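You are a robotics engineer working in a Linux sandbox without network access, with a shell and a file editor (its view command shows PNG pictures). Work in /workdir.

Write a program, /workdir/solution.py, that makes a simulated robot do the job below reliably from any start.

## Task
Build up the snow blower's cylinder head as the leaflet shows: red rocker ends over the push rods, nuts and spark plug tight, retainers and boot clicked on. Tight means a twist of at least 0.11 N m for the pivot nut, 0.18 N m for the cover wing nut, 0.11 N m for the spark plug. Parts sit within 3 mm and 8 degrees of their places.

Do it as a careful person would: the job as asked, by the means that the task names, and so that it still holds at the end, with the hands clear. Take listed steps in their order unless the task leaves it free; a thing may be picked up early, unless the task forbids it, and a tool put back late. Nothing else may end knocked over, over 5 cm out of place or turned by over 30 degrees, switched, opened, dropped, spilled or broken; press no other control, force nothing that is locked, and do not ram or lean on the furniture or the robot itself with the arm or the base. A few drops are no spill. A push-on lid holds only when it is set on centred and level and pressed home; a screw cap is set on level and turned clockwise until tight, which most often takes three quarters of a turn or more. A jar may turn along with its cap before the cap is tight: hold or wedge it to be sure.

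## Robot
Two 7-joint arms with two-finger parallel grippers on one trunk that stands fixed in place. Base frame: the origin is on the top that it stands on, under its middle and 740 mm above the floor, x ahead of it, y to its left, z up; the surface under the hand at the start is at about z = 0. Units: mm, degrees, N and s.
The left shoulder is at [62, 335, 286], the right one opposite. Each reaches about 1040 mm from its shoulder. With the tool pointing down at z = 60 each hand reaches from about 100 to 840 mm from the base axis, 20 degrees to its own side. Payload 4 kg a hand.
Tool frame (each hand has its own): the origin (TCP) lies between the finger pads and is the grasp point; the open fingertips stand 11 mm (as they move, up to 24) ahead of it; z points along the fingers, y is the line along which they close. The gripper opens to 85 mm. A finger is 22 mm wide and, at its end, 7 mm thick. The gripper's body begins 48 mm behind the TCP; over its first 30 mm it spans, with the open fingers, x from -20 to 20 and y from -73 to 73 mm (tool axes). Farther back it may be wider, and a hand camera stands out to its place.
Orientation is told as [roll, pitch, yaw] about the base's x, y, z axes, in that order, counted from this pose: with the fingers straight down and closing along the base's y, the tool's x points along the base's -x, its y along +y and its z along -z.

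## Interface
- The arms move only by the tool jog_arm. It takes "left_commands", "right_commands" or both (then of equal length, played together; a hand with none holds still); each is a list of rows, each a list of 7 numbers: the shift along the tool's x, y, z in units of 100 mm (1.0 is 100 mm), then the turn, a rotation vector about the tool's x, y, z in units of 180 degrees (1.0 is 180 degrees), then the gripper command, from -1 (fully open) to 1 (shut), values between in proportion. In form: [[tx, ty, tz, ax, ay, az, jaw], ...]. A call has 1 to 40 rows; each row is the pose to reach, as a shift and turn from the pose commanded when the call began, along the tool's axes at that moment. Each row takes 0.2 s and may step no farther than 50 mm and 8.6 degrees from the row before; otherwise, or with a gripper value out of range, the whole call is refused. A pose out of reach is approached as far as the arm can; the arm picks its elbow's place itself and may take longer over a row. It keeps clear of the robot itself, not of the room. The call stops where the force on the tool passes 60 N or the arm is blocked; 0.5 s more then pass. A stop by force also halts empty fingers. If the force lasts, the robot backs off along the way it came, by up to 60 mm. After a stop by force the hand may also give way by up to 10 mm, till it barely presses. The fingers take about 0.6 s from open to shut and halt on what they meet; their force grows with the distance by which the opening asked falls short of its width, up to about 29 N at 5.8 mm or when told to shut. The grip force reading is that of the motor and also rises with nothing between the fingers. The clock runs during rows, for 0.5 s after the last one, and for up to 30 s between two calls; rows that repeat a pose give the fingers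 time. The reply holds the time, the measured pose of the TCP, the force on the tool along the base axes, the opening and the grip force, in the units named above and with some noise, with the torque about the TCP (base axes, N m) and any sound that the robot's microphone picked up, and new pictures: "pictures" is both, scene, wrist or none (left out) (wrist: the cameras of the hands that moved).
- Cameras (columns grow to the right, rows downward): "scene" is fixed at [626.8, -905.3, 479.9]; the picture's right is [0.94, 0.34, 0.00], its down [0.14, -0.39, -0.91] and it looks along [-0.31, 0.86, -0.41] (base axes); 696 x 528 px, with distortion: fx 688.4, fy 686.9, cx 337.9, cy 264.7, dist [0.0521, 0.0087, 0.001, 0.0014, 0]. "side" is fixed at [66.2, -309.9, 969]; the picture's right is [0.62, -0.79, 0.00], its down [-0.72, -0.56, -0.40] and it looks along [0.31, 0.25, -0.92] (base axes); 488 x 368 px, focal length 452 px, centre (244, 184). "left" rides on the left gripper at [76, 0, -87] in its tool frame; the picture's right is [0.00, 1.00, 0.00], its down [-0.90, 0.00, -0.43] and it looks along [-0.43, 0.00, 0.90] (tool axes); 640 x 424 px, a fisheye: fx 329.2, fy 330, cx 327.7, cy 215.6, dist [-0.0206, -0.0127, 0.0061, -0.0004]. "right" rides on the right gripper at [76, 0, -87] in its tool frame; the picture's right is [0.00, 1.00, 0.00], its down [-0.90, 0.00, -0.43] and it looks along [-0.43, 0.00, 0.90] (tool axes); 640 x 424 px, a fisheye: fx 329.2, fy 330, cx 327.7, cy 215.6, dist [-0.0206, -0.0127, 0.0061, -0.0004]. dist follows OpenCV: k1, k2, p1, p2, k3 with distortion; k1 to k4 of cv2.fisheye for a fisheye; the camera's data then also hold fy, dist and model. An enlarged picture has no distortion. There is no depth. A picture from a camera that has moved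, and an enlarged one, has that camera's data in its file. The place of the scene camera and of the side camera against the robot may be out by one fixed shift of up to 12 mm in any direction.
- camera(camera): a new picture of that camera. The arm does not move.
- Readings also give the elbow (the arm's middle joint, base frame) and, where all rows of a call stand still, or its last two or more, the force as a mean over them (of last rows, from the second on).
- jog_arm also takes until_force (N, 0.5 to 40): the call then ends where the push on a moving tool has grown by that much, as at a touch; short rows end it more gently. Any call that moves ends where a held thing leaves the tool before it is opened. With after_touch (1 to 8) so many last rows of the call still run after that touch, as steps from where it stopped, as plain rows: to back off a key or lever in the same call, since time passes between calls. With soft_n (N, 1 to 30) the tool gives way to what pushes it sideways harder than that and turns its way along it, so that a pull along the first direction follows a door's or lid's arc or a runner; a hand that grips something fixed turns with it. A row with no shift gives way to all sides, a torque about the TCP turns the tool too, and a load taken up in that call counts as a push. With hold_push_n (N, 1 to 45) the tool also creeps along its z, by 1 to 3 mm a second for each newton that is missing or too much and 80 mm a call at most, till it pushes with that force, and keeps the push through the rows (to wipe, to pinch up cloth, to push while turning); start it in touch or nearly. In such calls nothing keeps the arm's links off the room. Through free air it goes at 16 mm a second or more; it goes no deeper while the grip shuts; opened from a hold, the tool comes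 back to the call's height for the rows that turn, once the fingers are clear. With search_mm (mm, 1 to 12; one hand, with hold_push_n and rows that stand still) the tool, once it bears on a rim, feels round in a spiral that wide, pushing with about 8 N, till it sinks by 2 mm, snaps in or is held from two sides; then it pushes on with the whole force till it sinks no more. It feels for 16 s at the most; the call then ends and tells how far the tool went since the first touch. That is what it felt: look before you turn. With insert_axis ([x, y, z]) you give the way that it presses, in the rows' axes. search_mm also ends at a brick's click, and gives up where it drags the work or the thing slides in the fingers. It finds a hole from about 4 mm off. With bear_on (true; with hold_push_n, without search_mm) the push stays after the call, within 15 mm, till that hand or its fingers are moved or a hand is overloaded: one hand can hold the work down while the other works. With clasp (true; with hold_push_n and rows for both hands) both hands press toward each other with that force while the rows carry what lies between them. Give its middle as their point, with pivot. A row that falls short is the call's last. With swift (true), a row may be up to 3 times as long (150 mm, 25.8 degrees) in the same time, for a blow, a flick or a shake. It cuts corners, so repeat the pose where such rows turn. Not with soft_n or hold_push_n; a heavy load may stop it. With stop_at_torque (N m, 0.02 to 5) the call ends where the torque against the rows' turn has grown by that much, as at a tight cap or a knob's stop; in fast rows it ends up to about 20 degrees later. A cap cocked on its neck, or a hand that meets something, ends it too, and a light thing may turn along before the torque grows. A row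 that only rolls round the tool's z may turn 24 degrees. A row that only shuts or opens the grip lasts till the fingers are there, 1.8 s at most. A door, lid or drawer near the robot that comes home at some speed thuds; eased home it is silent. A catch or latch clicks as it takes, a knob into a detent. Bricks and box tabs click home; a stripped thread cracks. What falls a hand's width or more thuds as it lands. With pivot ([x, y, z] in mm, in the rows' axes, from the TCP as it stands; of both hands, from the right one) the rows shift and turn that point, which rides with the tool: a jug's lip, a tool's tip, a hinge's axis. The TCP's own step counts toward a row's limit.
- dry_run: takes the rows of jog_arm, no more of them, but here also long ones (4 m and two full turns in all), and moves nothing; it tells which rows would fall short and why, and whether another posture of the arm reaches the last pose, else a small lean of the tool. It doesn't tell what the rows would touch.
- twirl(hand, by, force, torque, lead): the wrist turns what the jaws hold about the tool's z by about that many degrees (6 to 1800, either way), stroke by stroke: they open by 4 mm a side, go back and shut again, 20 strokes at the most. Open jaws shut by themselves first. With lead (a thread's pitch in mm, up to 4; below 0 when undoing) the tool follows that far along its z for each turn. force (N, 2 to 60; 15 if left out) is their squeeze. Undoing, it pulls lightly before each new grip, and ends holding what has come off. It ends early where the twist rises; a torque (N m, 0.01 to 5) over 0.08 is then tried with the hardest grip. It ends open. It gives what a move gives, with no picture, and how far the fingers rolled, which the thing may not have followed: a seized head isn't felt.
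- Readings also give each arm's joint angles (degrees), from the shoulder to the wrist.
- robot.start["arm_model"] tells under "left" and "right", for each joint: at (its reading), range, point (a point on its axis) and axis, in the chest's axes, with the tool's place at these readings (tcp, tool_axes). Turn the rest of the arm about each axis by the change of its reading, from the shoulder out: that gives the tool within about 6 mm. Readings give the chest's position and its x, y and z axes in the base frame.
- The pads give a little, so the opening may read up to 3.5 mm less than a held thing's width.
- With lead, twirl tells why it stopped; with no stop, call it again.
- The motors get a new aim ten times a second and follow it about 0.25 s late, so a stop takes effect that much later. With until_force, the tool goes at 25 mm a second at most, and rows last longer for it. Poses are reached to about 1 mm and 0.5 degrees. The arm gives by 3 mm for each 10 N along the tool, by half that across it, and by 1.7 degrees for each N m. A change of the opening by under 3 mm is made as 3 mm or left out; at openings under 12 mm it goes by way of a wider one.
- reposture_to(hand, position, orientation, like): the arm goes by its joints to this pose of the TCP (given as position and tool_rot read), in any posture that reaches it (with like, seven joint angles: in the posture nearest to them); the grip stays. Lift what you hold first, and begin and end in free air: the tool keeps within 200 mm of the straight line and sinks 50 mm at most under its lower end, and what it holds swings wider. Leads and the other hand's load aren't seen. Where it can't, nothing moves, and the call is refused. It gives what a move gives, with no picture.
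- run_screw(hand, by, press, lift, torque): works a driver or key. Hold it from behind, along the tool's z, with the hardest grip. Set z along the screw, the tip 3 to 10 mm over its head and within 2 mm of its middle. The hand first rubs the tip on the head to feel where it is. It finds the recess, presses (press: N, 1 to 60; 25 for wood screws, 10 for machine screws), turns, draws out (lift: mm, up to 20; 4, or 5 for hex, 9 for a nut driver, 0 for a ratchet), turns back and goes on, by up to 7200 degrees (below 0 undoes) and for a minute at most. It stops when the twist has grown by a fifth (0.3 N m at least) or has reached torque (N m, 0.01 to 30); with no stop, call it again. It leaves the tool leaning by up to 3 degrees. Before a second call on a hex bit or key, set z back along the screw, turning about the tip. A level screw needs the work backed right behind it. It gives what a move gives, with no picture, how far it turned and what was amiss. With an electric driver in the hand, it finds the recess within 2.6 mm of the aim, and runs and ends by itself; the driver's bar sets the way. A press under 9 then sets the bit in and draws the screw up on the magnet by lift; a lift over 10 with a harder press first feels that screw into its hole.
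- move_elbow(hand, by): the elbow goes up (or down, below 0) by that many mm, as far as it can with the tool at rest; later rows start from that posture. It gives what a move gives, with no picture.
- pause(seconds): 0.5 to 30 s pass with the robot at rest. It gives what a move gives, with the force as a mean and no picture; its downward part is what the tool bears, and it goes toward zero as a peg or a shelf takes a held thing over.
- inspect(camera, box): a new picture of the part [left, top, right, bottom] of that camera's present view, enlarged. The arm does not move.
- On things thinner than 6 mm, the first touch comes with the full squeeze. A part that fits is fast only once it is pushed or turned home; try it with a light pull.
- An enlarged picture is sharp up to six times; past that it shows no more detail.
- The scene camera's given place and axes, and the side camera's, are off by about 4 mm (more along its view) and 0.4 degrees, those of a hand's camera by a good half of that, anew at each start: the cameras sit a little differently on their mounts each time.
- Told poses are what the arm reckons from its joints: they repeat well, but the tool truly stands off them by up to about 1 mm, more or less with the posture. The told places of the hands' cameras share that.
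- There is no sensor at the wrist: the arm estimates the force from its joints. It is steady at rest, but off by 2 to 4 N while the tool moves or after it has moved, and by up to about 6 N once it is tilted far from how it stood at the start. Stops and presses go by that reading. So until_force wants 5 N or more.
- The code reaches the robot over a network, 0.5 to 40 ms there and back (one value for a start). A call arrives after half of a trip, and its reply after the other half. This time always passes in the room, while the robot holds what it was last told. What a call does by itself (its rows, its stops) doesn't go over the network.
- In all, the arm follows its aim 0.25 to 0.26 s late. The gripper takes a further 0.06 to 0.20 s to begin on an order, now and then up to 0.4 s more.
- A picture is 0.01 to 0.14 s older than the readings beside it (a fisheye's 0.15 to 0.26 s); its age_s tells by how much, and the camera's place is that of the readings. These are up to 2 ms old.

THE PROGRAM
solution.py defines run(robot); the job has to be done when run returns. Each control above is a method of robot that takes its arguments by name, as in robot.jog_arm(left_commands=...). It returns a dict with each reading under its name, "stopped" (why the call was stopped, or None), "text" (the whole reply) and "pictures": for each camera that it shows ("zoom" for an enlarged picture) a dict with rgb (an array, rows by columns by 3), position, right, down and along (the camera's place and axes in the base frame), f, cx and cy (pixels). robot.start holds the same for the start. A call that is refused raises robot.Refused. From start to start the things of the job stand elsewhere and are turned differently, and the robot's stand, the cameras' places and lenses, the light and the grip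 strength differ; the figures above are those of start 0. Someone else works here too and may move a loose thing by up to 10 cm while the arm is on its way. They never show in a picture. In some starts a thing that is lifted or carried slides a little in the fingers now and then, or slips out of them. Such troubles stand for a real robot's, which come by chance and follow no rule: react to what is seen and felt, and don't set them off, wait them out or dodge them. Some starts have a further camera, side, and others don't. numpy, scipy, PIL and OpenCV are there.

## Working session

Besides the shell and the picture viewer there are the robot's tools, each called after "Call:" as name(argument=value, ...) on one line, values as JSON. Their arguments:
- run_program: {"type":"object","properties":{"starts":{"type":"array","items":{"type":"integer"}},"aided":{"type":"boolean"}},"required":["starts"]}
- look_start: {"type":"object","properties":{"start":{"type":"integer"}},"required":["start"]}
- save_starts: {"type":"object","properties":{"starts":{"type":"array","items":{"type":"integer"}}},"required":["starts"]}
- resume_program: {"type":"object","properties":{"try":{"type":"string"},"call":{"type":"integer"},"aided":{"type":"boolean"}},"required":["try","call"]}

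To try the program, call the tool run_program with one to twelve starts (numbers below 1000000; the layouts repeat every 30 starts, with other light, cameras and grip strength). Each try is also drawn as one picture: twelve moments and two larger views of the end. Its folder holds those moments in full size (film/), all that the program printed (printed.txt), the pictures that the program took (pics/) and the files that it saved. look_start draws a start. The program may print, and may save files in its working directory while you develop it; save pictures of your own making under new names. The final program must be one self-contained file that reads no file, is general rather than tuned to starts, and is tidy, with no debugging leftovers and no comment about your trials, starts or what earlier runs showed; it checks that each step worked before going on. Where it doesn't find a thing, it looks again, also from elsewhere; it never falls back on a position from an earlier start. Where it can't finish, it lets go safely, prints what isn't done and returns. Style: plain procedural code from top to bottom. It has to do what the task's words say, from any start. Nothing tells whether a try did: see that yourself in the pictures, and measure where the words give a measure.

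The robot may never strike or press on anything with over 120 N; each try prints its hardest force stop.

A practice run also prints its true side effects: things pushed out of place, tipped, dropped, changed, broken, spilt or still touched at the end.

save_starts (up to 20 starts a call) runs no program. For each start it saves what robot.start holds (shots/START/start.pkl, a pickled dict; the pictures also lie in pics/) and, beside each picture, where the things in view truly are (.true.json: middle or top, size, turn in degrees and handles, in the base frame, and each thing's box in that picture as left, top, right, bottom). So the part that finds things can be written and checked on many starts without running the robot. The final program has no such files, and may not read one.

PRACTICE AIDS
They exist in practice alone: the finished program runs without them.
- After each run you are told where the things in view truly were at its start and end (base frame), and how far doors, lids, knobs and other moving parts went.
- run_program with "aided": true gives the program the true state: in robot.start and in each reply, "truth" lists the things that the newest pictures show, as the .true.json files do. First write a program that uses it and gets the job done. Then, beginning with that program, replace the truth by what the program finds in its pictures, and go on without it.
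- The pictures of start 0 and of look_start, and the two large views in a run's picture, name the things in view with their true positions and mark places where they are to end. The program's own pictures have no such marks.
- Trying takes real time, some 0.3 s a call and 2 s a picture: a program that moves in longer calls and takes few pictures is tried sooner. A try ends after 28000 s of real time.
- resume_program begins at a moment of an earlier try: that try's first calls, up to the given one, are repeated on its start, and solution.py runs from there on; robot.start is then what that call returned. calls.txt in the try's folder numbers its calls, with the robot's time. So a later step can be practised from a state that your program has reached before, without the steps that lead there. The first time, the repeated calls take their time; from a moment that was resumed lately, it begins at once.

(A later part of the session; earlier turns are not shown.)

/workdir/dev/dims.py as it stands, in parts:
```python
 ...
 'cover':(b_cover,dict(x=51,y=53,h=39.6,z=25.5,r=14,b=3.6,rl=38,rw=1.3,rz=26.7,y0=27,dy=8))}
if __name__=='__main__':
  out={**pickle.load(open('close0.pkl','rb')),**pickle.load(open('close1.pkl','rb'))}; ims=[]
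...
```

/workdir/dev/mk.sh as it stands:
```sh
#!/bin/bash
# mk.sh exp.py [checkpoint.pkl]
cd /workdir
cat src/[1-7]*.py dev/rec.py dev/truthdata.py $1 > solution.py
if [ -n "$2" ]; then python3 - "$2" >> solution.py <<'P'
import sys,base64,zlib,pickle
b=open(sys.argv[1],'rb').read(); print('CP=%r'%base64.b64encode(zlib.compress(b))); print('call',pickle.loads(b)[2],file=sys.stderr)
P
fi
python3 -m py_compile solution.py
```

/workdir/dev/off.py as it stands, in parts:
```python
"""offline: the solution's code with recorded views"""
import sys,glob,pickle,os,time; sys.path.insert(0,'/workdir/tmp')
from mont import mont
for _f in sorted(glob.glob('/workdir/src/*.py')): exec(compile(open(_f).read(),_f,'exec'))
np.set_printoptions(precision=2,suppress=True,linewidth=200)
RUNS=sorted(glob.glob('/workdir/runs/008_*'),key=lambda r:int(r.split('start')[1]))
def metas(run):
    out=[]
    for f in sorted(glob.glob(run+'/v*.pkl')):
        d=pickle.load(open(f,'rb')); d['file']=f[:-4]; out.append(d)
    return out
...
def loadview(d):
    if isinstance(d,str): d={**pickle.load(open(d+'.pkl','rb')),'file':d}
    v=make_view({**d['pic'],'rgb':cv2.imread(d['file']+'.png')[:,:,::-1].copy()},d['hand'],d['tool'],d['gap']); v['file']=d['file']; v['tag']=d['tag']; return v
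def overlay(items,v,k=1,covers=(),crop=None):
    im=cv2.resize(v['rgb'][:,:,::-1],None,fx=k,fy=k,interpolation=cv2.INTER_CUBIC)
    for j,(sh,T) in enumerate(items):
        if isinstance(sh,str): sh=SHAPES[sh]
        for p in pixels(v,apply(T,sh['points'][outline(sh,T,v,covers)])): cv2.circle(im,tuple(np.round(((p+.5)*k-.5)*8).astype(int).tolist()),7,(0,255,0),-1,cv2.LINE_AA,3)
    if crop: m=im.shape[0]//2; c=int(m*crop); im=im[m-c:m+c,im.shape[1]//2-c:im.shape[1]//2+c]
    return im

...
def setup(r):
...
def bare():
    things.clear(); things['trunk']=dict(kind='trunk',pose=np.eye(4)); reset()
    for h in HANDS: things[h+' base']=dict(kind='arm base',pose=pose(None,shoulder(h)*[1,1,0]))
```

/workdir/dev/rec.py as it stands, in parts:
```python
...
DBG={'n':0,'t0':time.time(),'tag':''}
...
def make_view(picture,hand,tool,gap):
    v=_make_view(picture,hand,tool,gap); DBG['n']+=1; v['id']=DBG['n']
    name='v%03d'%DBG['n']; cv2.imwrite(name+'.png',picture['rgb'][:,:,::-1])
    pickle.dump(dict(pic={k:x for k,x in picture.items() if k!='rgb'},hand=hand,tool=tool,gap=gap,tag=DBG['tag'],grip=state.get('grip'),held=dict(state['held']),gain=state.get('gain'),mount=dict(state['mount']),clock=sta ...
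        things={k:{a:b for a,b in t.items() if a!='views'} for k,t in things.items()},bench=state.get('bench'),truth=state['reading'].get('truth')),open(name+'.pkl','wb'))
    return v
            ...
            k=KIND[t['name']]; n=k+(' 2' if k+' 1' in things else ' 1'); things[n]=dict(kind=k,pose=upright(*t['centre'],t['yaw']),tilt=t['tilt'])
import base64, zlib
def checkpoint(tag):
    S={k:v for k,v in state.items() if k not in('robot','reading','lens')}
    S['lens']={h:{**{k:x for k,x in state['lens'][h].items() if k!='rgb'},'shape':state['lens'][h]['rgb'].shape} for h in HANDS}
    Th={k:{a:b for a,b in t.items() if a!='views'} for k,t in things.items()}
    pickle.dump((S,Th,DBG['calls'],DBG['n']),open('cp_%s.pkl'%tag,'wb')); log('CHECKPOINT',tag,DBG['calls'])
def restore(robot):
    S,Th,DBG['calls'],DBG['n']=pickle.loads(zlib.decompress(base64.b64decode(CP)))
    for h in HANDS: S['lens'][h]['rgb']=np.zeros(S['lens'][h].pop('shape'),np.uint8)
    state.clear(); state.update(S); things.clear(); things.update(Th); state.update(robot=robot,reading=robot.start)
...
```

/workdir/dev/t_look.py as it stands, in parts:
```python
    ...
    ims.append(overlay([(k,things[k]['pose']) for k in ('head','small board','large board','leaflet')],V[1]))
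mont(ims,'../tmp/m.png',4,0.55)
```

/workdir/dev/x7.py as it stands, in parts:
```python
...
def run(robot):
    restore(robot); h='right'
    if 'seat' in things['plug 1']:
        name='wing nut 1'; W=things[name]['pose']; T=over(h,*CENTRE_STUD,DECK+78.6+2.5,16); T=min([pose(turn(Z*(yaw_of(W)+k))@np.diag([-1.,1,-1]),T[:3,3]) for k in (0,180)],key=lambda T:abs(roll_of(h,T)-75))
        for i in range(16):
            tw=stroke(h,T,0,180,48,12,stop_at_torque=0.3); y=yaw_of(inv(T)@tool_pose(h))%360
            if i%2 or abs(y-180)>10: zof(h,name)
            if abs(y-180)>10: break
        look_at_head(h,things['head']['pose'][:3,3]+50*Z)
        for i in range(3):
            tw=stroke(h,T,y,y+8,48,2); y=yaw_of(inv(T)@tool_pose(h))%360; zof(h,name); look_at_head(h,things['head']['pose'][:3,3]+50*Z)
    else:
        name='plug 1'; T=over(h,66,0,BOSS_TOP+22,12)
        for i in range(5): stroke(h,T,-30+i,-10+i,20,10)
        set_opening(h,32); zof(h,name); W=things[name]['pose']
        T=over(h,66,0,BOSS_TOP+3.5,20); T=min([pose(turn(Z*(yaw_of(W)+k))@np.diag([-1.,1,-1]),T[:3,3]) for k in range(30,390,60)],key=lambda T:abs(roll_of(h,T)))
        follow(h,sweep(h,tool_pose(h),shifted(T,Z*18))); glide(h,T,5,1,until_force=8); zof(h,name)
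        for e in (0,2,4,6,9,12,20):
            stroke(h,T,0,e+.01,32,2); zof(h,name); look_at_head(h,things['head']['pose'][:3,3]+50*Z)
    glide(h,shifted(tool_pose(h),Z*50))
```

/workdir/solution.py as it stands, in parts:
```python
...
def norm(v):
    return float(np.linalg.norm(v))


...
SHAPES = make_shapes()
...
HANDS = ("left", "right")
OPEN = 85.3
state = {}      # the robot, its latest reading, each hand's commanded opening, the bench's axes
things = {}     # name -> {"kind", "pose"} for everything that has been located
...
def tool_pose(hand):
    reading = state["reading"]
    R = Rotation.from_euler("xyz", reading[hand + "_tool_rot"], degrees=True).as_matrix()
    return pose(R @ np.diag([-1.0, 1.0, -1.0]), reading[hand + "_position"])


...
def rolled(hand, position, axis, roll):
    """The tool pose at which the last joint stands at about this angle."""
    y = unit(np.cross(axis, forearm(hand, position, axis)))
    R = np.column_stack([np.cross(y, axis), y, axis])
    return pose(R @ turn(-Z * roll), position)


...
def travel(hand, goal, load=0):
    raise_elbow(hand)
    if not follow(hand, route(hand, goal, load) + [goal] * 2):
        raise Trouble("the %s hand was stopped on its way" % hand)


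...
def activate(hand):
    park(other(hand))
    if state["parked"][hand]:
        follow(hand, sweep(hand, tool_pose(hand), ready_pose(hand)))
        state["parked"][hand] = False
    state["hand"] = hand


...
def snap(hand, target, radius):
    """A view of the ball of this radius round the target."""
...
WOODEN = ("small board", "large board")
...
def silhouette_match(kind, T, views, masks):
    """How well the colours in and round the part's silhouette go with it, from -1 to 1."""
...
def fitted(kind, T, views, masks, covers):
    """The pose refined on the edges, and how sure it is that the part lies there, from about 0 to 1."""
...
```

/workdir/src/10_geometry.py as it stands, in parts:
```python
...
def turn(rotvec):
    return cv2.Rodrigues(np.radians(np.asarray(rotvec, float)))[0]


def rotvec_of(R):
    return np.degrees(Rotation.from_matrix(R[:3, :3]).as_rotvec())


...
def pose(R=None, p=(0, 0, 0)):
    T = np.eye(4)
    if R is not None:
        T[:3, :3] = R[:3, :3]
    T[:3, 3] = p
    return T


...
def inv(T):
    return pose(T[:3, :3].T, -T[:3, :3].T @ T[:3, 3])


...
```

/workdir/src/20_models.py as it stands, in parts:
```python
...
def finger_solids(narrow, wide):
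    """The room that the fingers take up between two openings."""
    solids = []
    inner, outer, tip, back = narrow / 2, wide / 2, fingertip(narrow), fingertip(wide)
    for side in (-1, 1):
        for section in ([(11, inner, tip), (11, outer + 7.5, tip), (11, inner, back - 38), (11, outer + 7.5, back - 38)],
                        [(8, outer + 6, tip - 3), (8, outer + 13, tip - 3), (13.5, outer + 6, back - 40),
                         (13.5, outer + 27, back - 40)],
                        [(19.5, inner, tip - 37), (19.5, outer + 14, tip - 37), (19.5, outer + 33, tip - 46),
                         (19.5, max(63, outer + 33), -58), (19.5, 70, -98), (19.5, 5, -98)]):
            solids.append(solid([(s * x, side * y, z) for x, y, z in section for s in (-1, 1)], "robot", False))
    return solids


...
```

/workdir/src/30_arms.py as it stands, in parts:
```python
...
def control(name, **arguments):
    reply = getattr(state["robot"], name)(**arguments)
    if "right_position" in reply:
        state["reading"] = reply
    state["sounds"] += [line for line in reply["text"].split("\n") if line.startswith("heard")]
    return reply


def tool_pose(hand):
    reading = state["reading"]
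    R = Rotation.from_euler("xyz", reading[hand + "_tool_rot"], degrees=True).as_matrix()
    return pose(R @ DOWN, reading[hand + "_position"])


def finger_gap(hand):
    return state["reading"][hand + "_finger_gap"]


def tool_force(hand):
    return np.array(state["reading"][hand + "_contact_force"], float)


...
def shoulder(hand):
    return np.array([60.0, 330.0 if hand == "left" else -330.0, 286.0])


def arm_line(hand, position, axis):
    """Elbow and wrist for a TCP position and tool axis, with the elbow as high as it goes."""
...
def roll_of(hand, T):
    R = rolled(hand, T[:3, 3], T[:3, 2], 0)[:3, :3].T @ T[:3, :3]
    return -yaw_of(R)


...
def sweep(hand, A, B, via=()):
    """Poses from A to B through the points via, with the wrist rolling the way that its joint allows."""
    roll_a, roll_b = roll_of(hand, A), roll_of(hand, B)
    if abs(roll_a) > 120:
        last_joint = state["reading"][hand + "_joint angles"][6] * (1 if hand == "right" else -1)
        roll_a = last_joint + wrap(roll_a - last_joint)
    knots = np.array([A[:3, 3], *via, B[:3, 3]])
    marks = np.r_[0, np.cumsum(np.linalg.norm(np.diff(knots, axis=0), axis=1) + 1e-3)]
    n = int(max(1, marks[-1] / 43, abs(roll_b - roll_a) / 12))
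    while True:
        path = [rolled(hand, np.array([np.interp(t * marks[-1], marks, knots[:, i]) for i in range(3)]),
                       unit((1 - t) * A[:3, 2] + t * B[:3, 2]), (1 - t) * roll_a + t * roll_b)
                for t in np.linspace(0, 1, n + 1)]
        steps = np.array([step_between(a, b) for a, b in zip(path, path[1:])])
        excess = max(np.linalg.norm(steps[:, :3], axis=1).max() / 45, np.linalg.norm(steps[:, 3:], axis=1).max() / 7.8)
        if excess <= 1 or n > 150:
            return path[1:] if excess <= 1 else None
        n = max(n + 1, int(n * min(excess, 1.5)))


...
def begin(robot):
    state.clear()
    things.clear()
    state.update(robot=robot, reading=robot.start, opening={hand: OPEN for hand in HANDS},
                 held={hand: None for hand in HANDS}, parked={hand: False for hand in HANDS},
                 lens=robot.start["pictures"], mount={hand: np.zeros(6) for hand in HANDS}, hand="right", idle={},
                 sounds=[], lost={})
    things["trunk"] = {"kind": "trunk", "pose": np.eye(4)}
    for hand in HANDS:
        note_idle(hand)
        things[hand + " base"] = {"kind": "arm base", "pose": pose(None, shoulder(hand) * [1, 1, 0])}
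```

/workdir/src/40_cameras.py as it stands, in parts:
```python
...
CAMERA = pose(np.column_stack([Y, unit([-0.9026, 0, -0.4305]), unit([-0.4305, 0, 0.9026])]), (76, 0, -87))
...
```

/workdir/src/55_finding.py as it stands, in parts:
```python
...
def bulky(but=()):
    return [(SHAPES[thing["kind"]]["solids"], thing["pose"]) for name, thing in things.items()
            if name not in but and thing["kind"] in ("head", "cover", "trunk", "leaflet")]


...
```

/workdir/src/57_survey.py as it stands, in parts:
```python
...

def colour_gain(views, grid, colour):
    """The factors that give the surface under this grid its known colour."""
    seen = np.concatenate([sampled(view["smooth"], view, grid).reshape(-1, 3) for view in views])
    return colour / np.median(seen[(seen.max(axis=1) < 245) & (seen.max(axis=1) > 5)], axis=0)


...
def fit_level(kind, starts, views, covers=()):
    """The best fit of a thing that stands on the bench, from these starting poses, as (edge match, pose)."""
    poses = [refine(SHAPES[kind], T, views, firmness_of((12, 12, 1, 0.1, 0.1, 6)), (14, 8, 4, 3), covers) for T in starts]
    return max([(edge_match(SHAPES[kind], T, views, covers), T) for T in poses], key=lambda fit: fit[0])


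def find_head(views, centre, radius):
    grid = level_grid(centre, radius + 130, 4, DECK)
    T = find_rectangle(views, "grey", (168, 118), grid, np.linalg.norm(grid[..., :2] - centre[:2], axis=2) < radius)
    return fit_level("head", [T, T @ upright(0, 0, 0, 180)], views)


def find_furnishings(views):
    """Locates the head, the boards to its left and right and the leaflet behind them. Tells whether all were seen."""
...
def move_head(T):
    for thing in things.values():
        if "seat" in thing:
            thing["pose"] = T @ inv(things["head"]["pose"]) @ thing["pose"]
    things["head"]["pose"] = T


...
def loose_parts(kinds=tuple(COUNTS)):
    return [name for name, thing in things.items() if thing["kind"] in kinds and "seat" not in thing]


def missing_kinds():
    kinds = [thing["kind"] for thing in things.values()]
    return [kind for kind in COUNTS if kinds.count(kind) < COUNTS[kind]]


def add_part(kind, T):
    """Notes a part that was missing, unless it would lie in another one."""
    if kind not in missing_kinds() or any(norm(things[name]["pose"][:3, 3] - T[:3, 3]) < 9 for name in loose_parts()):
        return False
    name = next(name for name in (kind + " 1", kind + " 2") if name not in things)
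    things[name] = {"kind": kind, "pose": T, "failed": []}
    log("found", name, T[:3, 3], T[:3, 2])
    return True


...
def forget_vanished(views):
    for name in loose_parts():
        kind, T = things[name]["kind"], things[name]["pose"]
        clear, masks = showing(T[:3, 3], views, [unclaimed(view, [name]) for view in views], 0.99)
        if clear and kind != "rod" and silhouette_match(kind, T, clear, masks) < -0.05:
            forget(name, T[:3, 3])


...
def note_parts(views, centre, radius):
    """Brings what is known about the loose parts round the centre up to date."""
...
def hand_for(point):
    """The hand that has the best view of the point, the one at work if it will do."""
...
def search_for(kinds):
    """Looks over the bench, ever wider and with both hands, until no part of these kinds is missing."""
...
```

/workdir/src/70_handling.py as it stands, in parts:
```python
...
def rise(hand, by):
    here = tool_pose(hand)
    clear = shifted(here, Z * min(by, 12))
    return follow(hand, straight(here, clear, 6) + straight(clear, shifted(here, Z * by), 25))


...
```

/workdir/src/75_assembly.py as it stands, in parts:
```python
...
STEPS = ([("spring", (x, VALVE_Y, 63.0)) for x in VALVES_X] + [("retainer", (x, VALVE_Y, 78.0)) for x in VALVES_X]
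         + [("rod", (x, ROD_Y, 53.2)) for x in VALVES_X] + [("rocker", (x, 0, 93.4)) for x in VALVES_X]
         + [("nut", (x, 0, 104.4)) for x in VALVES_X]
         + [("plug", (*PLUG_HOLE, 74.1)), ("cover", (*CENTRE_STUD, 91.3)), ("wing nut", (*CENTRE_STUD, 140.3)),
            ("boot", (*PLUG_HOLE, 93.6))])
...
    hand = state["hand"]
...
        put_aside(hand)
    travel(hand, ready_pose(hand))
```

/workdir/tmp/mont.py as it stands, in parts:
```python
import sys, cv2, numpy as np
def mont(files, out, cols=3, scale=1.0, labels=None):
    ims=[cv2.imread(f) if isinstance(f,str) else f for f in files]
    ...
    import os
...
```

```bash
    """The tool pose that brings the held part to this pose on the head, turning a round part no more than needed."""
    goal = things["head"]["pose"] @ seat
    if things[state["held"][hand]]["kind"] in ROUND:
        now = held_pose(hand)
        goal = pose(turn_between(now[:3, 2], goal[:3, 2]) @ now[:3, :3], goal[:3, 3])
    return goal @ inv(state["grip"])


def line_up(hand, seat, opening):
    """Brings the held part from its hovering place to just over where it goes in."""
    name = state["held"][hand]
    look_in_hand(hand)
    look_at_head(hand, seat[:3, 3])
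    goal = aim_for(hand, seat)
    room = finger_clearance(goal, finger_gap(hand), opening, obstacles([name], goal[:3, 3]))
    log("line up", round(room, 1), round(angle(goal[:3, 2], -Z), 1))
    if room < 0.2 or reach_margin(hand, goal) < -3:
        raise Trouble("the %s has slid too far in the fingers" % things[name]["kind"])
    glide(hand, shifted(goal, Z * (ENTRY[things[name]["kind"]] + 3)), 6, 1)


def lower_in(hand, seat):
    """Lowers the held part to where it rests, feeling for the way in if it lands on a rim. Tells whether it got there."""
    def height():
        return on_head(held_pose(hand))[2, 3] - seat[2, 3]

    glide(hand, shifted(aim_for(hand, seat), -Z * 2.5), 2.5, 1, until_force=7)
    log("landed", round(height(), 2))
    if height() > 1.5:
        follow(hand, [tool_pose(hand)] * 3, hold_push_n=8, search_mm=3)
        log("searched", round(height(), 2))
    return height() < 2 and finger_gap(hand) > 2.5


def put_on(hand, place, plan):
    """Carries the held part to the head and lets go of it where it rests."""
    name, seat, opening = state["held"][hand], on_head(plan["pose"]), plan["opening"]
    hover = ENTRY[things[name]["kind"]] + 12
    goal = aim = on_head(plan["way"][-1])
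    travel(hand, shifted(plan["way"][-1], Z * max(hover, CRUISE + hang(hand) - goal[2, 3])), hang(hand))
    look_at_head(hand, place)
    for _ in range(3):
        if not glide(hand, shifted(things["head"]["pose"] @ aim, Z * hover), 25, 2):
            break
        line_up(hand, seat, opening)
        aim = on_head(aim_for(hand, seat))
        if lower_in(hand, seat):
            let_go(hand, opening)
            things[name]["seat"] = np.array(place)
            return
        rise(hand, hover - (on_head(held_pose(hand))[2, 3] - seat[2, 3]))
    raise Trouble("the %s did not go on" % things[name]["kind"])


def fit_on_seat(name, views, covers):
    """The edge match and the pose of a part that should be on or over its seat."""
    thing = things[name]
    T, flipped = on_head(thing["pose"]), thing["pose"][2, 2] < 0
    T = pose(turn_between(T[:3, 2], -Z if flipped else Z) @ T[:3, :3], (*thing["seat"][:2], max(T[2, 3], thing["seat"][2])))
    spins = (0, -20, 20) if thing["kind"] in ("plug", "wing nut") else (0,)
    starts = [things["head"]["pose"] @ shifted(T, Z * lift) @ upright(0, 0, 0, spin) for lift in (0, 3) for spin in spins]
    return close_fit(thing["kind"], starts, views, firmness_of((0.4, 0.4, 3, 1, 1, 10)), covers, 2.5)


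def check_on_seat(hand, name):
    """Looks at a part that was put on the head. Gives its height over its place."""
    thing = things[name]
    look_at_head(hand, thing["seat"])
    size = SHAPES[thing["kind"]]["radius"] + 16
    views = [snap(hand, thing["pose"][:3, 3], size)]
    covers = fingers_in(views[0]) + neighbours(name)
    match, T = fit_on_seat(name, views, covers)
    if match < 0.3:
        log("doubt", round(match, 2), fit=(thing["kind"], T, views, covers))
        rise(hand, 45)
        views, covers = look_at(hand, thing["pose"][:3, 3], size, 170 + size, 2, list(things)), neighbours(name)
        match, T = fit_on_seat(name, views, covers) if views else (0, T)
    off = on_head(T)[:3, 3] - thing["seat"]
    log("on seat", name, round(match, 2), off, round(angle(T[:3, 2], Z), 1), round(yaw_of(on_head(T))), fit=(thing["kind"], T, views, covers))
    if match < 0.22 or norm(off[:2]) > 2.5:
        forget(name, T[:3, 3])
        raise Trouble("the %s is not on its seat" % thing["kind"])
    thing["pose"] = T
    return off[2]


def turning_range(hand, name, tips, narrow, wide):
    """The TCP's point for fingertips at this height over the part, and the highest and lowest free wrist angle there."""
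    point = apply(things["head"]["pose"], (*things[name]["seat"][:2], tips + fingertip(narrow)))
    cloud = obstacles([name], point, 300)
    near = cloud[np.linalg.norm(cloud - point, axis=1) < 130]
    runs = [[]]
    for roll in range(160, -161, -4):
        T = rolled(hand, point, -Z, roll)
        if within_reach(hand, T) and palm_clearance(T, cloud) > 6 and finger_clearance(T, narrow, wide, near) > 1.2:
            runs[-1].append(roll)
        else:
            runs.append([])
    now = roll_of(hand, tool_pose(hand))
    run = max(runs, key=lambda run: len(run) and len(run) + 3 - abs(now - np.mean(run)) / 90)
    if not run:
        raise Trouble("the %s hand has no room at the %s" % (hand, things[name]["kind"]))
    return point, run[0], run[-1]


def roll_to(hand, point, roll):
    """Rolls the wrist to this angle where it stands, and ends over the point."""
    now = roll_of(hand, tool_pose(hand))
    follow(hand, [rolled(hand, point, -Z, r) for r in np.linspace(now, roll, int(np.ceil(abs(roll - now) / 24)) + 1)])


def reach_down(hand, point, roll, opening, high, low):
    """Brings the open fingers round a part on the head."""
    here = tool_pose(hand)
    if (norm(here[:3, 3] - point) < 3 and angle(here[:3, 2], -Z) < 2 and low - 4 < roll_of(hand, here) < high + 4
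            and abs(state["opening"][hand] - opening) < 1):
        return
    if here[2, 3] < point[2] + 22:
        rise(hand, point[2] + 24 - here[2, 3])
    T = rolled(hand, point, -Z, roll)
    travel(hand, shifted(T, Z * max(24, min(60, tool_pose(hand)[2, 3] - point[2]))), opening=opening)
    if state["opening"][hand] != opening:
        set_opening(hand, opening)
    glide(hand, shifted(T, Z * 12), 15)
    glide(hand, T, 5, 1, until_force=9)
    if norm(tool_pose(hand)[:3, 3] - point) > 2.5:
        raise Trouble("the fingers did not get down beside the part")


def stroke(hand, point, start, by, opening, pace, **stop):
    """Grips, turns clockwise and lets go. Gives the twist at the end, and how far the hand turned."""
    roll_to(hand, point, start)
    state["opening"][hand] = 0
    turns = np.linspace(0, by, int(np.ceil(by / pace)) + 1).tolist()
    control("jog_arm", **{hand + "_commands": [[0, 0, 0, 0, 0, a / 180, 1] for a in turns + turns[-1:]]}, **stop)
    loaded, turned, gap = state["reading"][hand + "_torque"][2], start - roll_of(hand, tool_pose(hand)), finger_gap(hand)
    set_opening(hand, opening)
    log("stroke", round(start), round(by), round(turned), gap, round(loaded - state["reading"][hand + "_torque"][2], 2))
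    if gap < 2.5:
        raise Trouble("there is nothing between the fingers")
    return loaded - state["reading"][hand + "_torque"][2], turned


def square_on(hand, name, point, high, phase, period):
    """The highest wrist angle at which the fingers stand square to the part's wings or flats."""
    roll = roll_of(hand, pose(turn(Z * (yaw_of(things[name]["pose"]) + phase)) @ DOWN, point))
    return high - (high - roll) % period


def note_turn(name, degrees):
    thing = things[name]
    thing["pose"] = pose(turn(-Z * degrees) @ thing["pose"][:3, :3],
                         thing["pose"][:3, 3] - Z * PITCH[thing["kind"]] * degrees / 360)


def spin(hand, name, degrees):
    """Runs the part down its thread by quick strokes. Tells whether the twist stopped them."""
    kind = things[name]["kind"]
    tips, width, opening = SPIN_GRIP[kind]
    point, high, low = turning_range(hand, name, tips, width, opening)
    log("range", high, low)
    winged = kind == "wing nut"
    reach_down(hand, point, square_on(hand, name, point, high, 0, 180) if winged else high, opening, high, low)
    while degrees > 0:
        start = square_on(hand, name, point, high, 0, 180) if winged else high
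        by = min(start - low, 270)
        if by < 20:
            raise Trouble("the %s hand cannot turn the %s" % (hand, kind))
        turned = stroke(hand, point, start, by, opening, *(12,) if winged else (24,),
                        **{"stop_at_torque": 0.3} if winged else {})[1]
        note_turn(name, turned)
        if turned < by - 8:
            return True
        degrees -= by
    return False


def tighten(hand, name):
    """Turns on by short, slow strokes. Tells whether the twist rose far enough."""
    kind = things[name]["kind"]
    tips, width, opening = TIGHTEN_GRIP[kind]
    point, high, low = turning_range(hand, name, tips, width, opening)
    roll = {"plug": square_on(hand, name, point, high, 30, 60), "wing nut": square_on(hand, name, point, high, 0, 180),
            "nut": high}[kind]
    log("range", high, low, roll)
    reach_down(hand, point, roll, opening, high, low)
    for _ in range(7):
        twist, turned = stroke(hand, point, roll, TIGHTEN_STEP[kind], opening, 2)
        if twist > TIGHT[kind]:
            return True
        roll -= TIGHTEN_STEP[kind]
        note_turn(name, turned)
        if roll - TIGHTEN_STEP[kind] < low - 4:
            break
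    return False


def screw_on(hand, name):
    kind = things[name]["kind"]
    before, height, stopped = np.inf, check_on_seat(hand, name), False
    while 0.4 < height < before - 0.3:
        stopped = spin(hand, name, min(height / PITCH[kind] * 360, 720))
        before, height = height, check_on_seat(hand, name)
    if height > 1.5:
        raise Trouble("the %s does not go down its thread" % kind)
    for _ in range(4):
        if not stopped:
            spin(hand, name, 300 if kind == "plug" else 160)
            check_on_seat(hand, name)
        if tighten(hand, name):
            return
        stopped = False
    raise Trouble("the %s does not get tight" % kind)


def click_on(hand, name):
    kind = things[name]["kind"]
    check_on_seat(hand, name)
    top, gap = PRESS_GRIP[kind]
    point, high, low = turning_range(hand, name, top, gap, gap)
    T = rolled(hand, point, -Z, np.clip(roll_of(hand, tool_pose(hand)), min(low + 8, high), max(high - 8, low)))
    travel(hand, shifted(T, Z * 30), opening=gap)
    set_opening(hand, gap)
    glide(hand, shifted(T, Z * 6), 12, 1)
    for depth in (6, 8.5, 11):
        if not any("snap" in sound or "click" in sound for sound in state["sounds"]):
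            glide(hand, shifted(T, -Z * depth), 1.5, 2)
            log("press", depth, tool_force(hand), state["sounds"])
    rise(hand, 32)
    set_opening(hand, 36)
    height = check_on_seat(hand, name)
    if not any("snap" in sound or "click" in sound for sound in state["sounds"]):
        raise Trouble("the %s did not click on" % kind)


def fasten(hand, name):
    """Screws or clicks the part on, if it is of that kind, and checks it."""
    kind = things[name]["kind"]
    rise(hand, {"nut": 16, "wing nut": 20}.get(kind, 35))
    if kind in PITCH:
        screw_on(hand, name)
    elif kind in PRESS_GRIP:
        click_on(hand, name)
    elif abs(check_on_seat(hand, name)) > 2.2:
        del things[name]["seat"]
        raise Trouble("the %s is not down on its seat" % kind)


def next_move(kind, place):
    """A loose part of this kind, and the plan for its next move toward the place."""
    if not loose_parts([kind]):
        search_for([kind])
    if not loose_parts([kind]):
        raise Trouble("no %s was found" % kind)
    for name in sorted(loose_parts([kind]), key=lambda name: (len(things[name]["failed"]), name != state.get("last"))):
        examine(name)
        plan = plan_move(name, seats_of(kind, place), [state["hand"], other(state["hand"])])
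        log("PLAN", name, plan and (plan["hand"], plan["moves"], plan["grasp"]["pose"][:3].ravel(), round(plan["pick"]["room"], 1), round(plan["place"]["room"], 1)))
        if plan:
            state["last"] = name
            return name, plan
        things[name]["failed"] = []
    raise Trouble("there is no way to grasp the %s" % kind)


def fit_part(kind, place):
    """Brings a part of this kind to its place, by way of the bench if it has to be turned, and fastens it there."""
    for _ in range(6):
        for name, thing in things.items():
            if "seat" in thing and norm(thing["seat"] - place) < 0.1:
                return fasten(state["hand"], name)
        name, plan = next_move(kind, place)
        pick_up(name, plan)
        if plan["place"]["seated"]:
            state["sounds"] = []
            put_on(plan["hand"], place, plan["place"])
        else:
            set_down(plan["hand"], plan["place"])
    raise Trouble("the %s could not be turned the right way" % kind)


def withdraw(hand):
    """Lifts the hand clear of whatever is on the bench."""
    here, gap = tool_pose(hand), max(state["opening"][hand], finger_gap(hand))
    if here[2, 3] < CRUISE:
        cloud = obstacles([state["held"][hand]], here[:3, 3])
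        ways = [straight(here, back, 12) + straight(back, shifted(back, Z * max(1, CRUISE - back[2, 3])), 20)
                for back in (shifted(here, 12 * Z - here[:3, 2] * length) for length in (0, 50, 110))]
        follow(hand, max(ways, key=lambda way: min(min(finger_clearance(T, gap, gap, cloud), palm_clearance(T, cloud), 1)
                                                   for T in way[1:])))


def recover():
    """Gets the working hand empty and clear after a step went wrong, and finds the head again if it was moved."""
    hand = state["hand"]
    follow(hand, [tool_pose(hand)] * 3)
    if state["held"][hand] and finger_gap(hand) < 2.5:
        forget(state["held"][hand], tool_pose(hand)[:3, 3])
        state["held"][hand] = None
    withdraw(hand)
    if "head" in state["lost"]:
        if state["held"][hand]:
            view = snap(hand, things["head"]["pose"][:3, 3] + 50 * Z, 220)
            match, T = find_head([view], things["head"]["pose"][:3, 3], 130)
            if match > 0.25:
                move_head(T)
    if state["held"][hand]:
        put_aside(hand)
    if "head" in state["lost"]:
        find_head_again(hand)
    if missing_kinds():
        search_for(missing_kinds())


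def do_step(kind, place):
    """Tries a step of the leaflet until it has worked. Gives what stood in the way, if it never did."""
    trouble = None
    for _ in range(8):
        try:
            if trouble:
                recover()
            return fit_part(kind, place)
        except (Trouble, state["robot"].Refused) as error:
            trouble = str(error)
            log("TROUBLE", trouble)
    return trouble


def leave():
    """Sets down what is held and raises the hand."""
    hand = state["hand"]
    withdraw(hand)
    if state["held"][hand] and finger_gap(hand) > 2.5:
        put_aside(hand)
    travel(hand, ready_pose(hand))
E
cat > src/79_run.py <<'E'


def run(robot):
    begin(robot)
    done = 0
    try:
        survey_bench()
        search_for(list(COUNTS))
        for kind, place in STEPS:
            checkpoint(done)
            trouble = do_step(kind, place)
            if trouble:
                raise Trouble(trouble)
            done += 1
    except (Trouble, robot.Refused) as error:
        print("Not finished: %s. Still to be fitted: %s." % (error, ", ".join(kind for kind, _ in STEPS[done:])))
    try:
        leave()
    except (Trouble, robot.Refused) as error:
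        print("The hand could not be drawn back: %s." % error)
    if done == len(STEPS):
        print("The cylinder head is built up.")
E
python3 - <<'E'
def sub(p,a,b):
    s=open(p).read(); assert a in s,(p,a); open(p,'w').write(s.replace(a,b,1))
p='/workdir/src/30_arms.py'
sub(p,'''def travel(hand, goal, load=0):
    raise_elbow(hand)
    if not follow(hand, route(hand, goal, load) + [goal] * 2):
''','''def travel(hand, goal, load=0, opening=None):
    """Takes the hand to the goal by a free way. The fingers narrow to the opening as it sets out, or widen at the goal."""
    raise_elbow(hand)
    path = route(hand, goal, load) + [goal] * 2
    if opening is not None:
        state["opening"][hand] = min(opening, state["opening"][hand])
    if not follow(hand, path):
''')
sub(p,'''stopped on its way" % hand)
''','''stopped on its way" % hand)
    if opening is not None and opening > state["opening"][hand]:
        set_opening(hand, opening)
''')
sub('/workdir/src/40_cameras.py','''        travel(hand, T)
        if state["opening"][hand] < OPEN:
            set_opening(hand, OPEN)
''','''        travel(hand, T, opening=OPEN)
''')
p='/workdir/src/75_assembly.py'
sub(p,'''    if state["opening"][hand] != opening:
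        set_opening(hand, opening)
    glide(hand, shifted(T, Z * 12), 15)''','''    glide(hand, shifted(T, Z * 12), 15)''')
E
grep -n "covers_in\|bulky" src/*.py | cut -c1-170
```

```text
src/55_finding.py:172:def bulky(but=()):
src/55_finding.py:228:        fits = [fitted(kind, T, views, masks, bulky(but)) for T in starts]
src/57_survey.py:158:        covers = bulky() + [(SHAPES["small board"]["solids"], things["small board"]["pose"])]
src/57_survey.py:199:            match, T = fit_level(board, [things[board]["pose"]], views, bulky())
src/57_survey.py:200:            log("board", round(match, 2), step_between(things[board]["pose"], T), fit=(board, T, views, bulky()))
```

```bash
cd /workdir; export OMP_NUM_THREADS=1; cat > tmp/sub.py <<'E'
def sub(p,a,b):
    p='/workdir/src/'+p if '/' not in p else p
    s=open(p).read(); assert s.count(a)==1,(p,s.count(a),a); open(p,'w').write(s.replace(a,b,1))
def between(p,a,b,new):
    p='/workdir/src/'+p if '/' not in p else p
    s=open(p).read(); i=s.index(a); j=s.index(b,i) if b else len(s); open(p,'w').write(s[:i]+new+s[j:])
E
python3 - <<'E'
import sys; sys.path.insert(0,'tmp')
from sub import *
sub('57_survey.py','silhouette_match(kind, T, clear, masks) < -0.05','fitted(kind, T, clear, masks, bulky([name]))[0] < 0.42')
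p='75_assembly.py'
sub(p,'''            things[name]["seat"] = np.array(place)
            return
''','''            things[name]["seat"] = np.array(place)
            rise(hand, 35)
            return
''')
sub(p,'''def fasten(hand, name):
    """Screws or clicks the part on, if it is of that kind, and checks it."""
    kind = things[name]["kind"]
    rise(hand, {"nut": 16, "wing nut": 20}.get(kind, 35))
''','''def fasten(name):
    """Screws or clicks the part on, if it is of that kind, and checks it."""
    hand, kind, middle = state["hand"], things[name]["kind"], things[name]["pose"][:3, 3]
    if norm(tool_pose(hand)[:3, 3] - middle) > SHAPES[kind]["radius"] + 65:
        hand = hand_for(middle)
        activate(hand)
        point, high, low = turning_range(hand, name, middle[2] + SHAPES[kind]["radius"] + 25, 30, 30)
        travel(hand, rolled(hand, point, -Z, (high + low) / 2), opening=30)
''')
sub(p,'fasten(state["hand"], name)','fasten(name)')
sub(p,'''    if missing_kinds():
        search_for(missing_kinds())
''','''    search_for(list(state["lost"]))
''')
sub(p,'''    if "head" in state["lost"]:
        if state["held"][hand]:
            view = snap(hand, things["head"]["pose"][:3, 3] + 50 * Z, 220)
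            match, T = find_head([view], things["head"]["pose"][:3, 3], 130)
            if match > 0.25:
                move_head(T)
''','''    if "head" in state["lost"] and state["held"][hand]:
        middle = things["head"]["pose"][:3, 3]
        match, T = find_head([snap(hand, middle + 50 * Z, 220)], middle, 130)
        if match > 0.25:
            move_head(T)
''')
sub('57_survey.py','''    log("found", name''','''    if kind not in missing_kinds():
        state["lost"].pop(kind, None)
    log("found", name''')
sub('79_run.py','''            checkpoint(done)
''','')
E
cat > dev/full.py <<'E'
_do_step=do_step
def do_step(kind,place):
    i=STEPS.index((kind,place)); DBG['tag']='%d %s'%(i,kind); state['step']=i; checkpoint(i); log('=====STEP',i,kind,'t',state['reading']['clock'],'real',round(time.time()-DBG['t0']))
    return _do_step(kind,place)
_run=run
def run(robot):
    import traceback
    try:
        if 'CP' in globals():
            restore(robot)
            for kind,place in STEPS[state['step']:globals().get('UPTO',14)]:
                t=do_step(kind,place)
                if t: print('FAILED',t); break
            leave()
        else: _run(robot)
    except Exception: traceback.print_exc(); log(traceback.format_exc())
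    print('real',round(time.time()-DBG['t0']),'cpu',round(time.process_time()),'views',DBG['n'],'troubles',sum('TROUBLE' in l for l in open('log.txt')))
E
python3 - <<'E'
s=open('/workdir/dev/rec.py').read()
i=s.index('def colour_gain'); s=s[:i]
i=s.index("KIND={"); j=s.index('import base64'); s=s[:i]+s[j:]
s=s.replace("name='v%03d'%DBG['n']; cv2.imwrite(name+'.png',picture['rgb'][:,:,::-1])","name='v%03d'%DBG['n']; cv2.imwrite(name+'.png',picture['rgb'][:,:,::-1])")
open('/workdir/dev/rec.py','w').write(s)
s=open('/workdir/dev/mk.sh').read().replace(' dev/truthdata.py',''); open('/workdir/dev/mk.sh','w').write(s)
E
dev/mk.sh dev/full.py; python3 -m pyflakes solution.py 2>&1 | head; df -h /workdir | tail -1; du -sh runs
cd dev; cat > t_zone.py <<'E'
from off import *
import off
LOGS=[]
def log(*a,fit=None): LOGS.append(a)
off.log=log
for r in RUNS[int(sys.argv[1])::2]:
    M=metas(r); bare(); V=[loadview(d) for d in M if d['tag']=='lookout']; find_furnishings(V); keep=dict(things)
    M,parts=setup(r); hd=things['head']; things.update(keep); things['head']=hd; state['lost']={}; t0=time.time(); LOGS.clear()
    for z in WOODEN:
        V=[loadview(d) for d in M if d['tag']=='zone '+z and d['hand']=='right'][:2]
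        things[z]['pose']=fit_level(z,[things[z]['pose']],V)[1]
        note_parts(V,things[z]['pose'][:3,3],190)
    bad=[(n,round(min(norm(t['pose'][:3,3]-things[n]['pose'][:3,3]) for t in parts.values() if t['kind']==things[n]['kind']))) for n in loose_parts()]
    print(r[-3:],'missing',missing_kinds(),'off',[b for b in bad if b[1]>3],[a[1:] for a in LOGS if a[0] in('rod in holder','forget')],round(time.time()-t0),flush=True)
E
python3 t_zone.py 0 > ../tmp/a0.txt 2>&1 & python3 t_zone.py 1 > ../tmp/a1.txt 2>&1; wait; cat ../tmp/a0.txt ../tmp/a1.txt
```

```text
python3.13: No module named pyflakes
/dev/vda        252G  3.0G   79G   4% /
1.4G	runs
rt0 missing [] off [('rocker 2', 4)] [(0.68,), (0.66,)] 10
rt4 missing [] off [] [(0.7,), (0.69,)] 11
rt6 missing [] off [('nut 2', 6)] [(0.72,), (0.61,)] 10
t10 missing [] off [('rocker 2', 12)] [(0.7,), (0.67,)] 7
t17 missing [] off [] [(0.71,), (0.64,)] 10
t22 missing [] off [('plug 1', 9)] [(0.6,), (0.69,)] 9
rt1 missing [] off [] [(0.73,), (0.69,)] 9
rt5 missing [] off [] [(0.64,), (0.64,)] 9
rt8 missing [] off [] [(0.68,), (0.75,)] 10
t14 missing [] off [] [(0.72,), (0.71,)] 8
t20 missing [] off [] [(0.63,), (0.69,)] 9
t23 missing [] off [] [(0.71,), (0.69,)] 10
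```

```bash
cd /workdir/dev; export OMP_NUM_THREADS=1; cat > mock.py <<'E'
"""kinematic mock: perfect arm and vision; checks flow, planning and model collisions"""
import sys,glob,pickle,os,time,traceback; sys.path.insert(0,'/workdir/tmp')
for _f in sorted(glob.glob('/workdir/src/*.py')): exec(compile(open(_f).read(),_f,'exec'))
np.set_printoptions(precision=2,suppress=True,linewidth=200)
LOGS=[]
def log(*a,fit=None): LOGS.append(a)
class Mock:
    class Refused(Exception): pass
    def __init__(s,T):
        s.T=T; s.gap={h:OPEN for h in HANDS}; s.t=0; s.width=10; s.pics=0; s.start=s.read()
    def read(s):
        r={'stopped':None,'text':'heard: snap','clock':s.t,'pictures':{}}
        for h in HANDS:
            T=s.T[h]; r.update({h+'_position':T[:3,3].copy(),h+'_tool_rot':Rotation.from_matrix(T[:3,:3]@DOWN).as_euler('xyz',degrees=True),h+'_finger_gap':s.gap[h],h+'_contact_force':[0,0,0],
              h+'_torque':[0,0,0.3*(s.gap[h]==s.width)],h+'_elbow':arm_line(h,T[:3,3],T[:3,2])[0],h+'_joint angles':[0]*6+[roll_of(h,T)*(1 if h=='right' else -1)]})
        return r
    def jog_arm(s,left_commands=None,right_commands=None,**k):
        h,rows=('left',left_commands) if left_commands else ('right',right_commands); T0=s.T[h]; prev=np.eye(4); assert 0<len(rows)<=40,len(rows)
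        for r in rows:
            D=pose(turn(np.array(r[3:6])*180),np.array(r[:3])*100); d=inv(prev)@D; rv=rotvec_of(d); prev=D
            if norm(d[:3,3])>50 or (norm(rv)>8.6 and (norm(rv[:2])>.05 or norm(d[:3,3])>.05 and norm(rv)>8.6 and STRICT or norm(rv)>24.001)): LOGS.append(('BAD ROW',d[:3,3],rv,traceback.format_stack()[-5][:150]))
        s.T[h]=T0@prev; g=(1-rows[-1][6])/2*OPEN; s.gap[h]=s.width if g==0 else g; s.t+=0.5+0.2*len(rows)
        return s.read()
    def move_elbow(s,**k): return s.read()
STRICT=True
def snap(hand,target,radius): R.pics+=1; return dict(gap=finger_gap(hand),tool=tool_pose(hand),pose=tool_pose(hand)@CAMERA,hand=hand,f=1000)
def close_fit(kind,starts,*a): return 0.6,starts[0]
def identify(site,kinds,views,masks,but=(),**k): return [(0.8,kinds[0],things[but[0]]['pose'])] if views else []
def fitted(kind,T,*a): return 0.8,T
def refine(form,T,*a,**k): return T
def edge_match(*a,**k): return 0.6
def unclaimed(*a): return None
def search_for(k): pass
_pick=pick_up
def pick_up(name,plan): R.width=plan['grasp']['width']; _pick(name,plan)
def load(f):
    S,Th=pickle.load(open(f,'rb'))[:2]
    global R
    R=Mock({'right':rolled('right',np.array([330.,-300,330]),-Z,0),'left':rolled('left',shoulder('left')+330*turn(Z*-50)@X+40*Z,-Z,0)}); begin(R)
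    things.update(Th); state['bench']=S['bench']
    for t in things.values():
        if t['kind'] in COUNTS: t['failed']=[]
    activate('right')
def play(f,steps=range(14),verbose=False):
    load(f); line=''
    for i in steps:
        kind,place=STEPS[i]; LOGS.clear(); t0=time.time()
        tr=do_step(kind,place)
        line+=' %s %s%s'%(kind[:3],'>'.join(a[2][0][0]+'%d'%a[2][1] if a[2] else 'NONE' for a in LOGS if a[0]=='PLAN')[:40],''.join('[%d]'%(a[1]-a[2]) for a in [a for a in LOGS if a[0]=='range'][-1:]))
        if time.time()-t0>15: line+='(%ds)'%(time.time()-t0)
        for a in {str(a) for a in LOGS if a[0] in('TROUBLE','BAD ROW')}: line+='\n   '+a+'\n'
        if verbose:
            for a in LOGS: print(*a)
        if tr:
            n=loose_parts([kind])[0]; things[n].update(seat=np.array(place),pose=things['head']['pose']@pose(None,place)); state['held']={h:None for h in HANDS}
    leave(); print(f.split('/')[-1],line,'t',round(R.t),'pics',R.pics,flush=True)
if __name__=='__main__':
    for f in sys.argv[1:]:
        try: play(f)
        except Exception: print(f); traceback.print_exc()
E
mkdir -p worlds; python3 - <<'E'
from off import *
import off; off.log=lambda *a,**k:None
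out={**pickle.load(open('close0.pkl','rb')),**pickle.load(open('close1.pkl','rb'))}
for r in RUNS:
    M=metas(r); bare(); V=[loadview(d) for d in M if d['tag']=='lookout']; find_furnishings(V); keep=dict(things)
    M,parts=setup(r); hd=things['head']; things.update(keep); things['head']=hd
    for z in WOODEN: things[z]['pose']=fit_level(z,[things[z]['pose']],[loadview(d) for d in M if d['tag']=='zone '+z and d['hand']=='right'])[1]
    for n,t in parts.items(): things[n]=dict(kind=t['kind'],pose=out[r,n][1] if (r,n) in out else t['pose'])
    pickle.dump(({'bench':state['bench']},dict(things)),open('worlds/%s'%r.split('start')[1],'wb'))
E
(timeout 550 python3 mock.py worlds/{0,4,6,10,17,22} > ../tmp/a0.txt 2>&1 &  timeout 550 python3 mock.py worlds/{1,5,8,14,20,23} > ../tmp/a1.txt 2>&1; wait); cat ../tmp/a0.txt ../tmp/a1.txt | cut -c1-300 | head -70
```

```text
/workdir/src/30_arms.py:19: UserWarning: Gimbal lock detected. Setting third angle to zero since it is not possible to uniquely determine all angles.
  reply = getattr(state["robot"], name)(**arguments)
0  spr r1 spr r1 ret r2>l1 ret l1 rod l1 rod l1 roc l1 roc l2>l1 nut r1[24] nut r1[24] plu r2>r1[320] cov r1 win r1[320] boo r3>r2>r1 t 956 pics 160
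4  spr r1 spr NONE>NONE>NONE>NONE>NONE>NONE>NONE>NONE
   ('TROUBLE', 'there is no way to grasp the spring')
 ret r2>r1 ret r1 rod r1 rod r1 roc r1 roc r1 nut r1[24] nut r1[24] plu l2>r1[320] cov r1 win r1[320] boo r2>r1 t 967 pics 160
6  spr l2>r1(58s) spr l1 ret l2>r1(32s) ret l1 rod r1(40s) rod r1 roc r1 roc r1 nut r1[24] nut r2>r1[24] plu r3>r2>r1[320] cov r1 win r1[320] boo r1 t 995 pics 160
10  spr r1 spr r1 ret r1 ret r1 rod r1 rod r1 roc NONE>r1 roc NONE>NONE>NONE>NONE>NONE>NONE>NONE>NONE(92s)
   ('TROUBLE', 'there is no way to grasp the rocker')
 nut r1[24] nut r3>r2>l2>l1[24]
   ('TROUBLE', 'no free way for the right hand')
 plu l3>l2>l1[320] cov r1 win r2>r1[320] boo r2>r1 t 1078 pics 178
17  spr r1 spr r2>r1 ret l1 ret l1 rod l1 rod l1 roc l1 roc l1 nut r1[24] nut r2>r1[28] plu r3>r2>r1[320] cov r1 win l1[320] boo l3>r2>l1 t 1045 pics 164
/workdir/src/30_arms.py:19: UserWarning: Gimbal lock detected. Setting third angle to zero since it is not possible to uniquely determine all angles.
  reply = getattr(state["robot"], name)(**arguments)
1  spr l1 spr l1 ret l1 ret l2>l1 rod l1 rod l1 roc l2>r1 roc r1 nut r2>l1[24] nut l1[24] plu r3>r2>r1[320] cov r1 win r1[320] boo r2>r1 t 1042 pics 164
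5  spr r1 spr r2>l1 ret l1 ret l1 rod l1 rod l1 roc l1 roc l1 nut l1[24] nut l1[24] plu r2>r1[320] cov r1 win r1[320] boo r3>r2>r1 t 981 pics 156
8  spr r1 spr r1 ret r2>l1 ret r1 rod r1 rod r1 roc r1 roc r1 nut r2>l1[24] nut l1[24] plu l2>r1[320] cov r1 win r1[320] boo r2>r1 t 996 pics 156
14  spr r1 spr r2>l1 ret r1 ret r2>r1 rod r1 rod r1 roc r1 roc r1 nut r1[24] nut r1[28] plu r3>r2>r1[320] cov r1 win r1[320] boo r1 t 933 pics 156
20  spr l1 spr l1 ret l2>l1 ret l2>r1 rod r1 rod r1 roc r1 roc r1 nut r1[24] nut r1[24] plu r3>r2>r1[320] cov r1 win r1[320] boo r3>l2>r1 t 1018 pics 164
23  spr r1 spr r1 ret r2>r2>r1
   ('TROUBLE', 'no free way for the right hand')
 ret r2>l1 rod l1 rod l1 roc l1 roc l1 nut l1[24] nut l1[24] plu r3>l2>r1[320] cov r1 win NONE>NONE>NONE>NONE>NONE>NONE>NONE>NONE
   ('TROUBLE', 'there is no way to grasp the wing nut')
 boo r2>r1 t 974 pics 166
```

```bash
cd /workdir/dev; export OMP_NUM_THREADS=1; python3 - <<'E'
import sys; sys.path.insert(0,'../tmp')
from sub import *
sub('20_models.py','[(19.5, inner, tip - 37), (19.5, outer + 14, tip - 37), (19.5, outer + 33, tip - 46),','[(19.5, inner, tip - 41.5), (19.5, outer + 14, tip - 41.5), (19.5, outer + 33, tip - 46),')
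sub('20_models.py','[(11, inner, tip), (11, outer + 7.5, tip), (11, inner, back - 38), (11, outer + 7.5, back - 38)]','[(11, inner, tip), (11, outer + 7.5, tip), (11, inner, back - 42), (11, outer + 7.5, back - 42)]')
from off import *
out={**pickle.load(open('close0.pkl','rb')),**pickle.load(open('close1.pkl','rb'))}
ims=[]
for s,n in ((4,'spring 2'),(4,'spring 1'),(10,'rocker 1'),(10,'rocker 2'),(23,'wing nut 1')):
    r=[r for r in RUNS if r.endswith('start%d'%s)][0]; M,parts=setup(r); q,T,fs=out[r,n]; print(s,n,T[:3,3],T[2,:3],q)
    for f in fs: v=loadview(f); ims.append(overlay([(parts[n]['kind'],T)],v))
mont(ims,'../tmp/m.png',4,0.6)
E
```

```text
4 spring 2 [ 66.73 -12.76  10.03] [ 1.  0. -0.] 0.6120093437566931
4 spring 1 [107.79  40.44  22.29] [ 0. -0.  1.] 0.8279658347258947
10 rocker 1 [ 91.1  208.83   6.66] [ 1. -0. -0.] 0.7699439071342833
10 rocker 2 [168.21  80.23  18.95] [-0.  0.  1.] 0.7810014196616892
23 wing nut 1 [ 434.09 -358.22   11.83] [0.49 0.15 0.86] 0.8519626333563235
```

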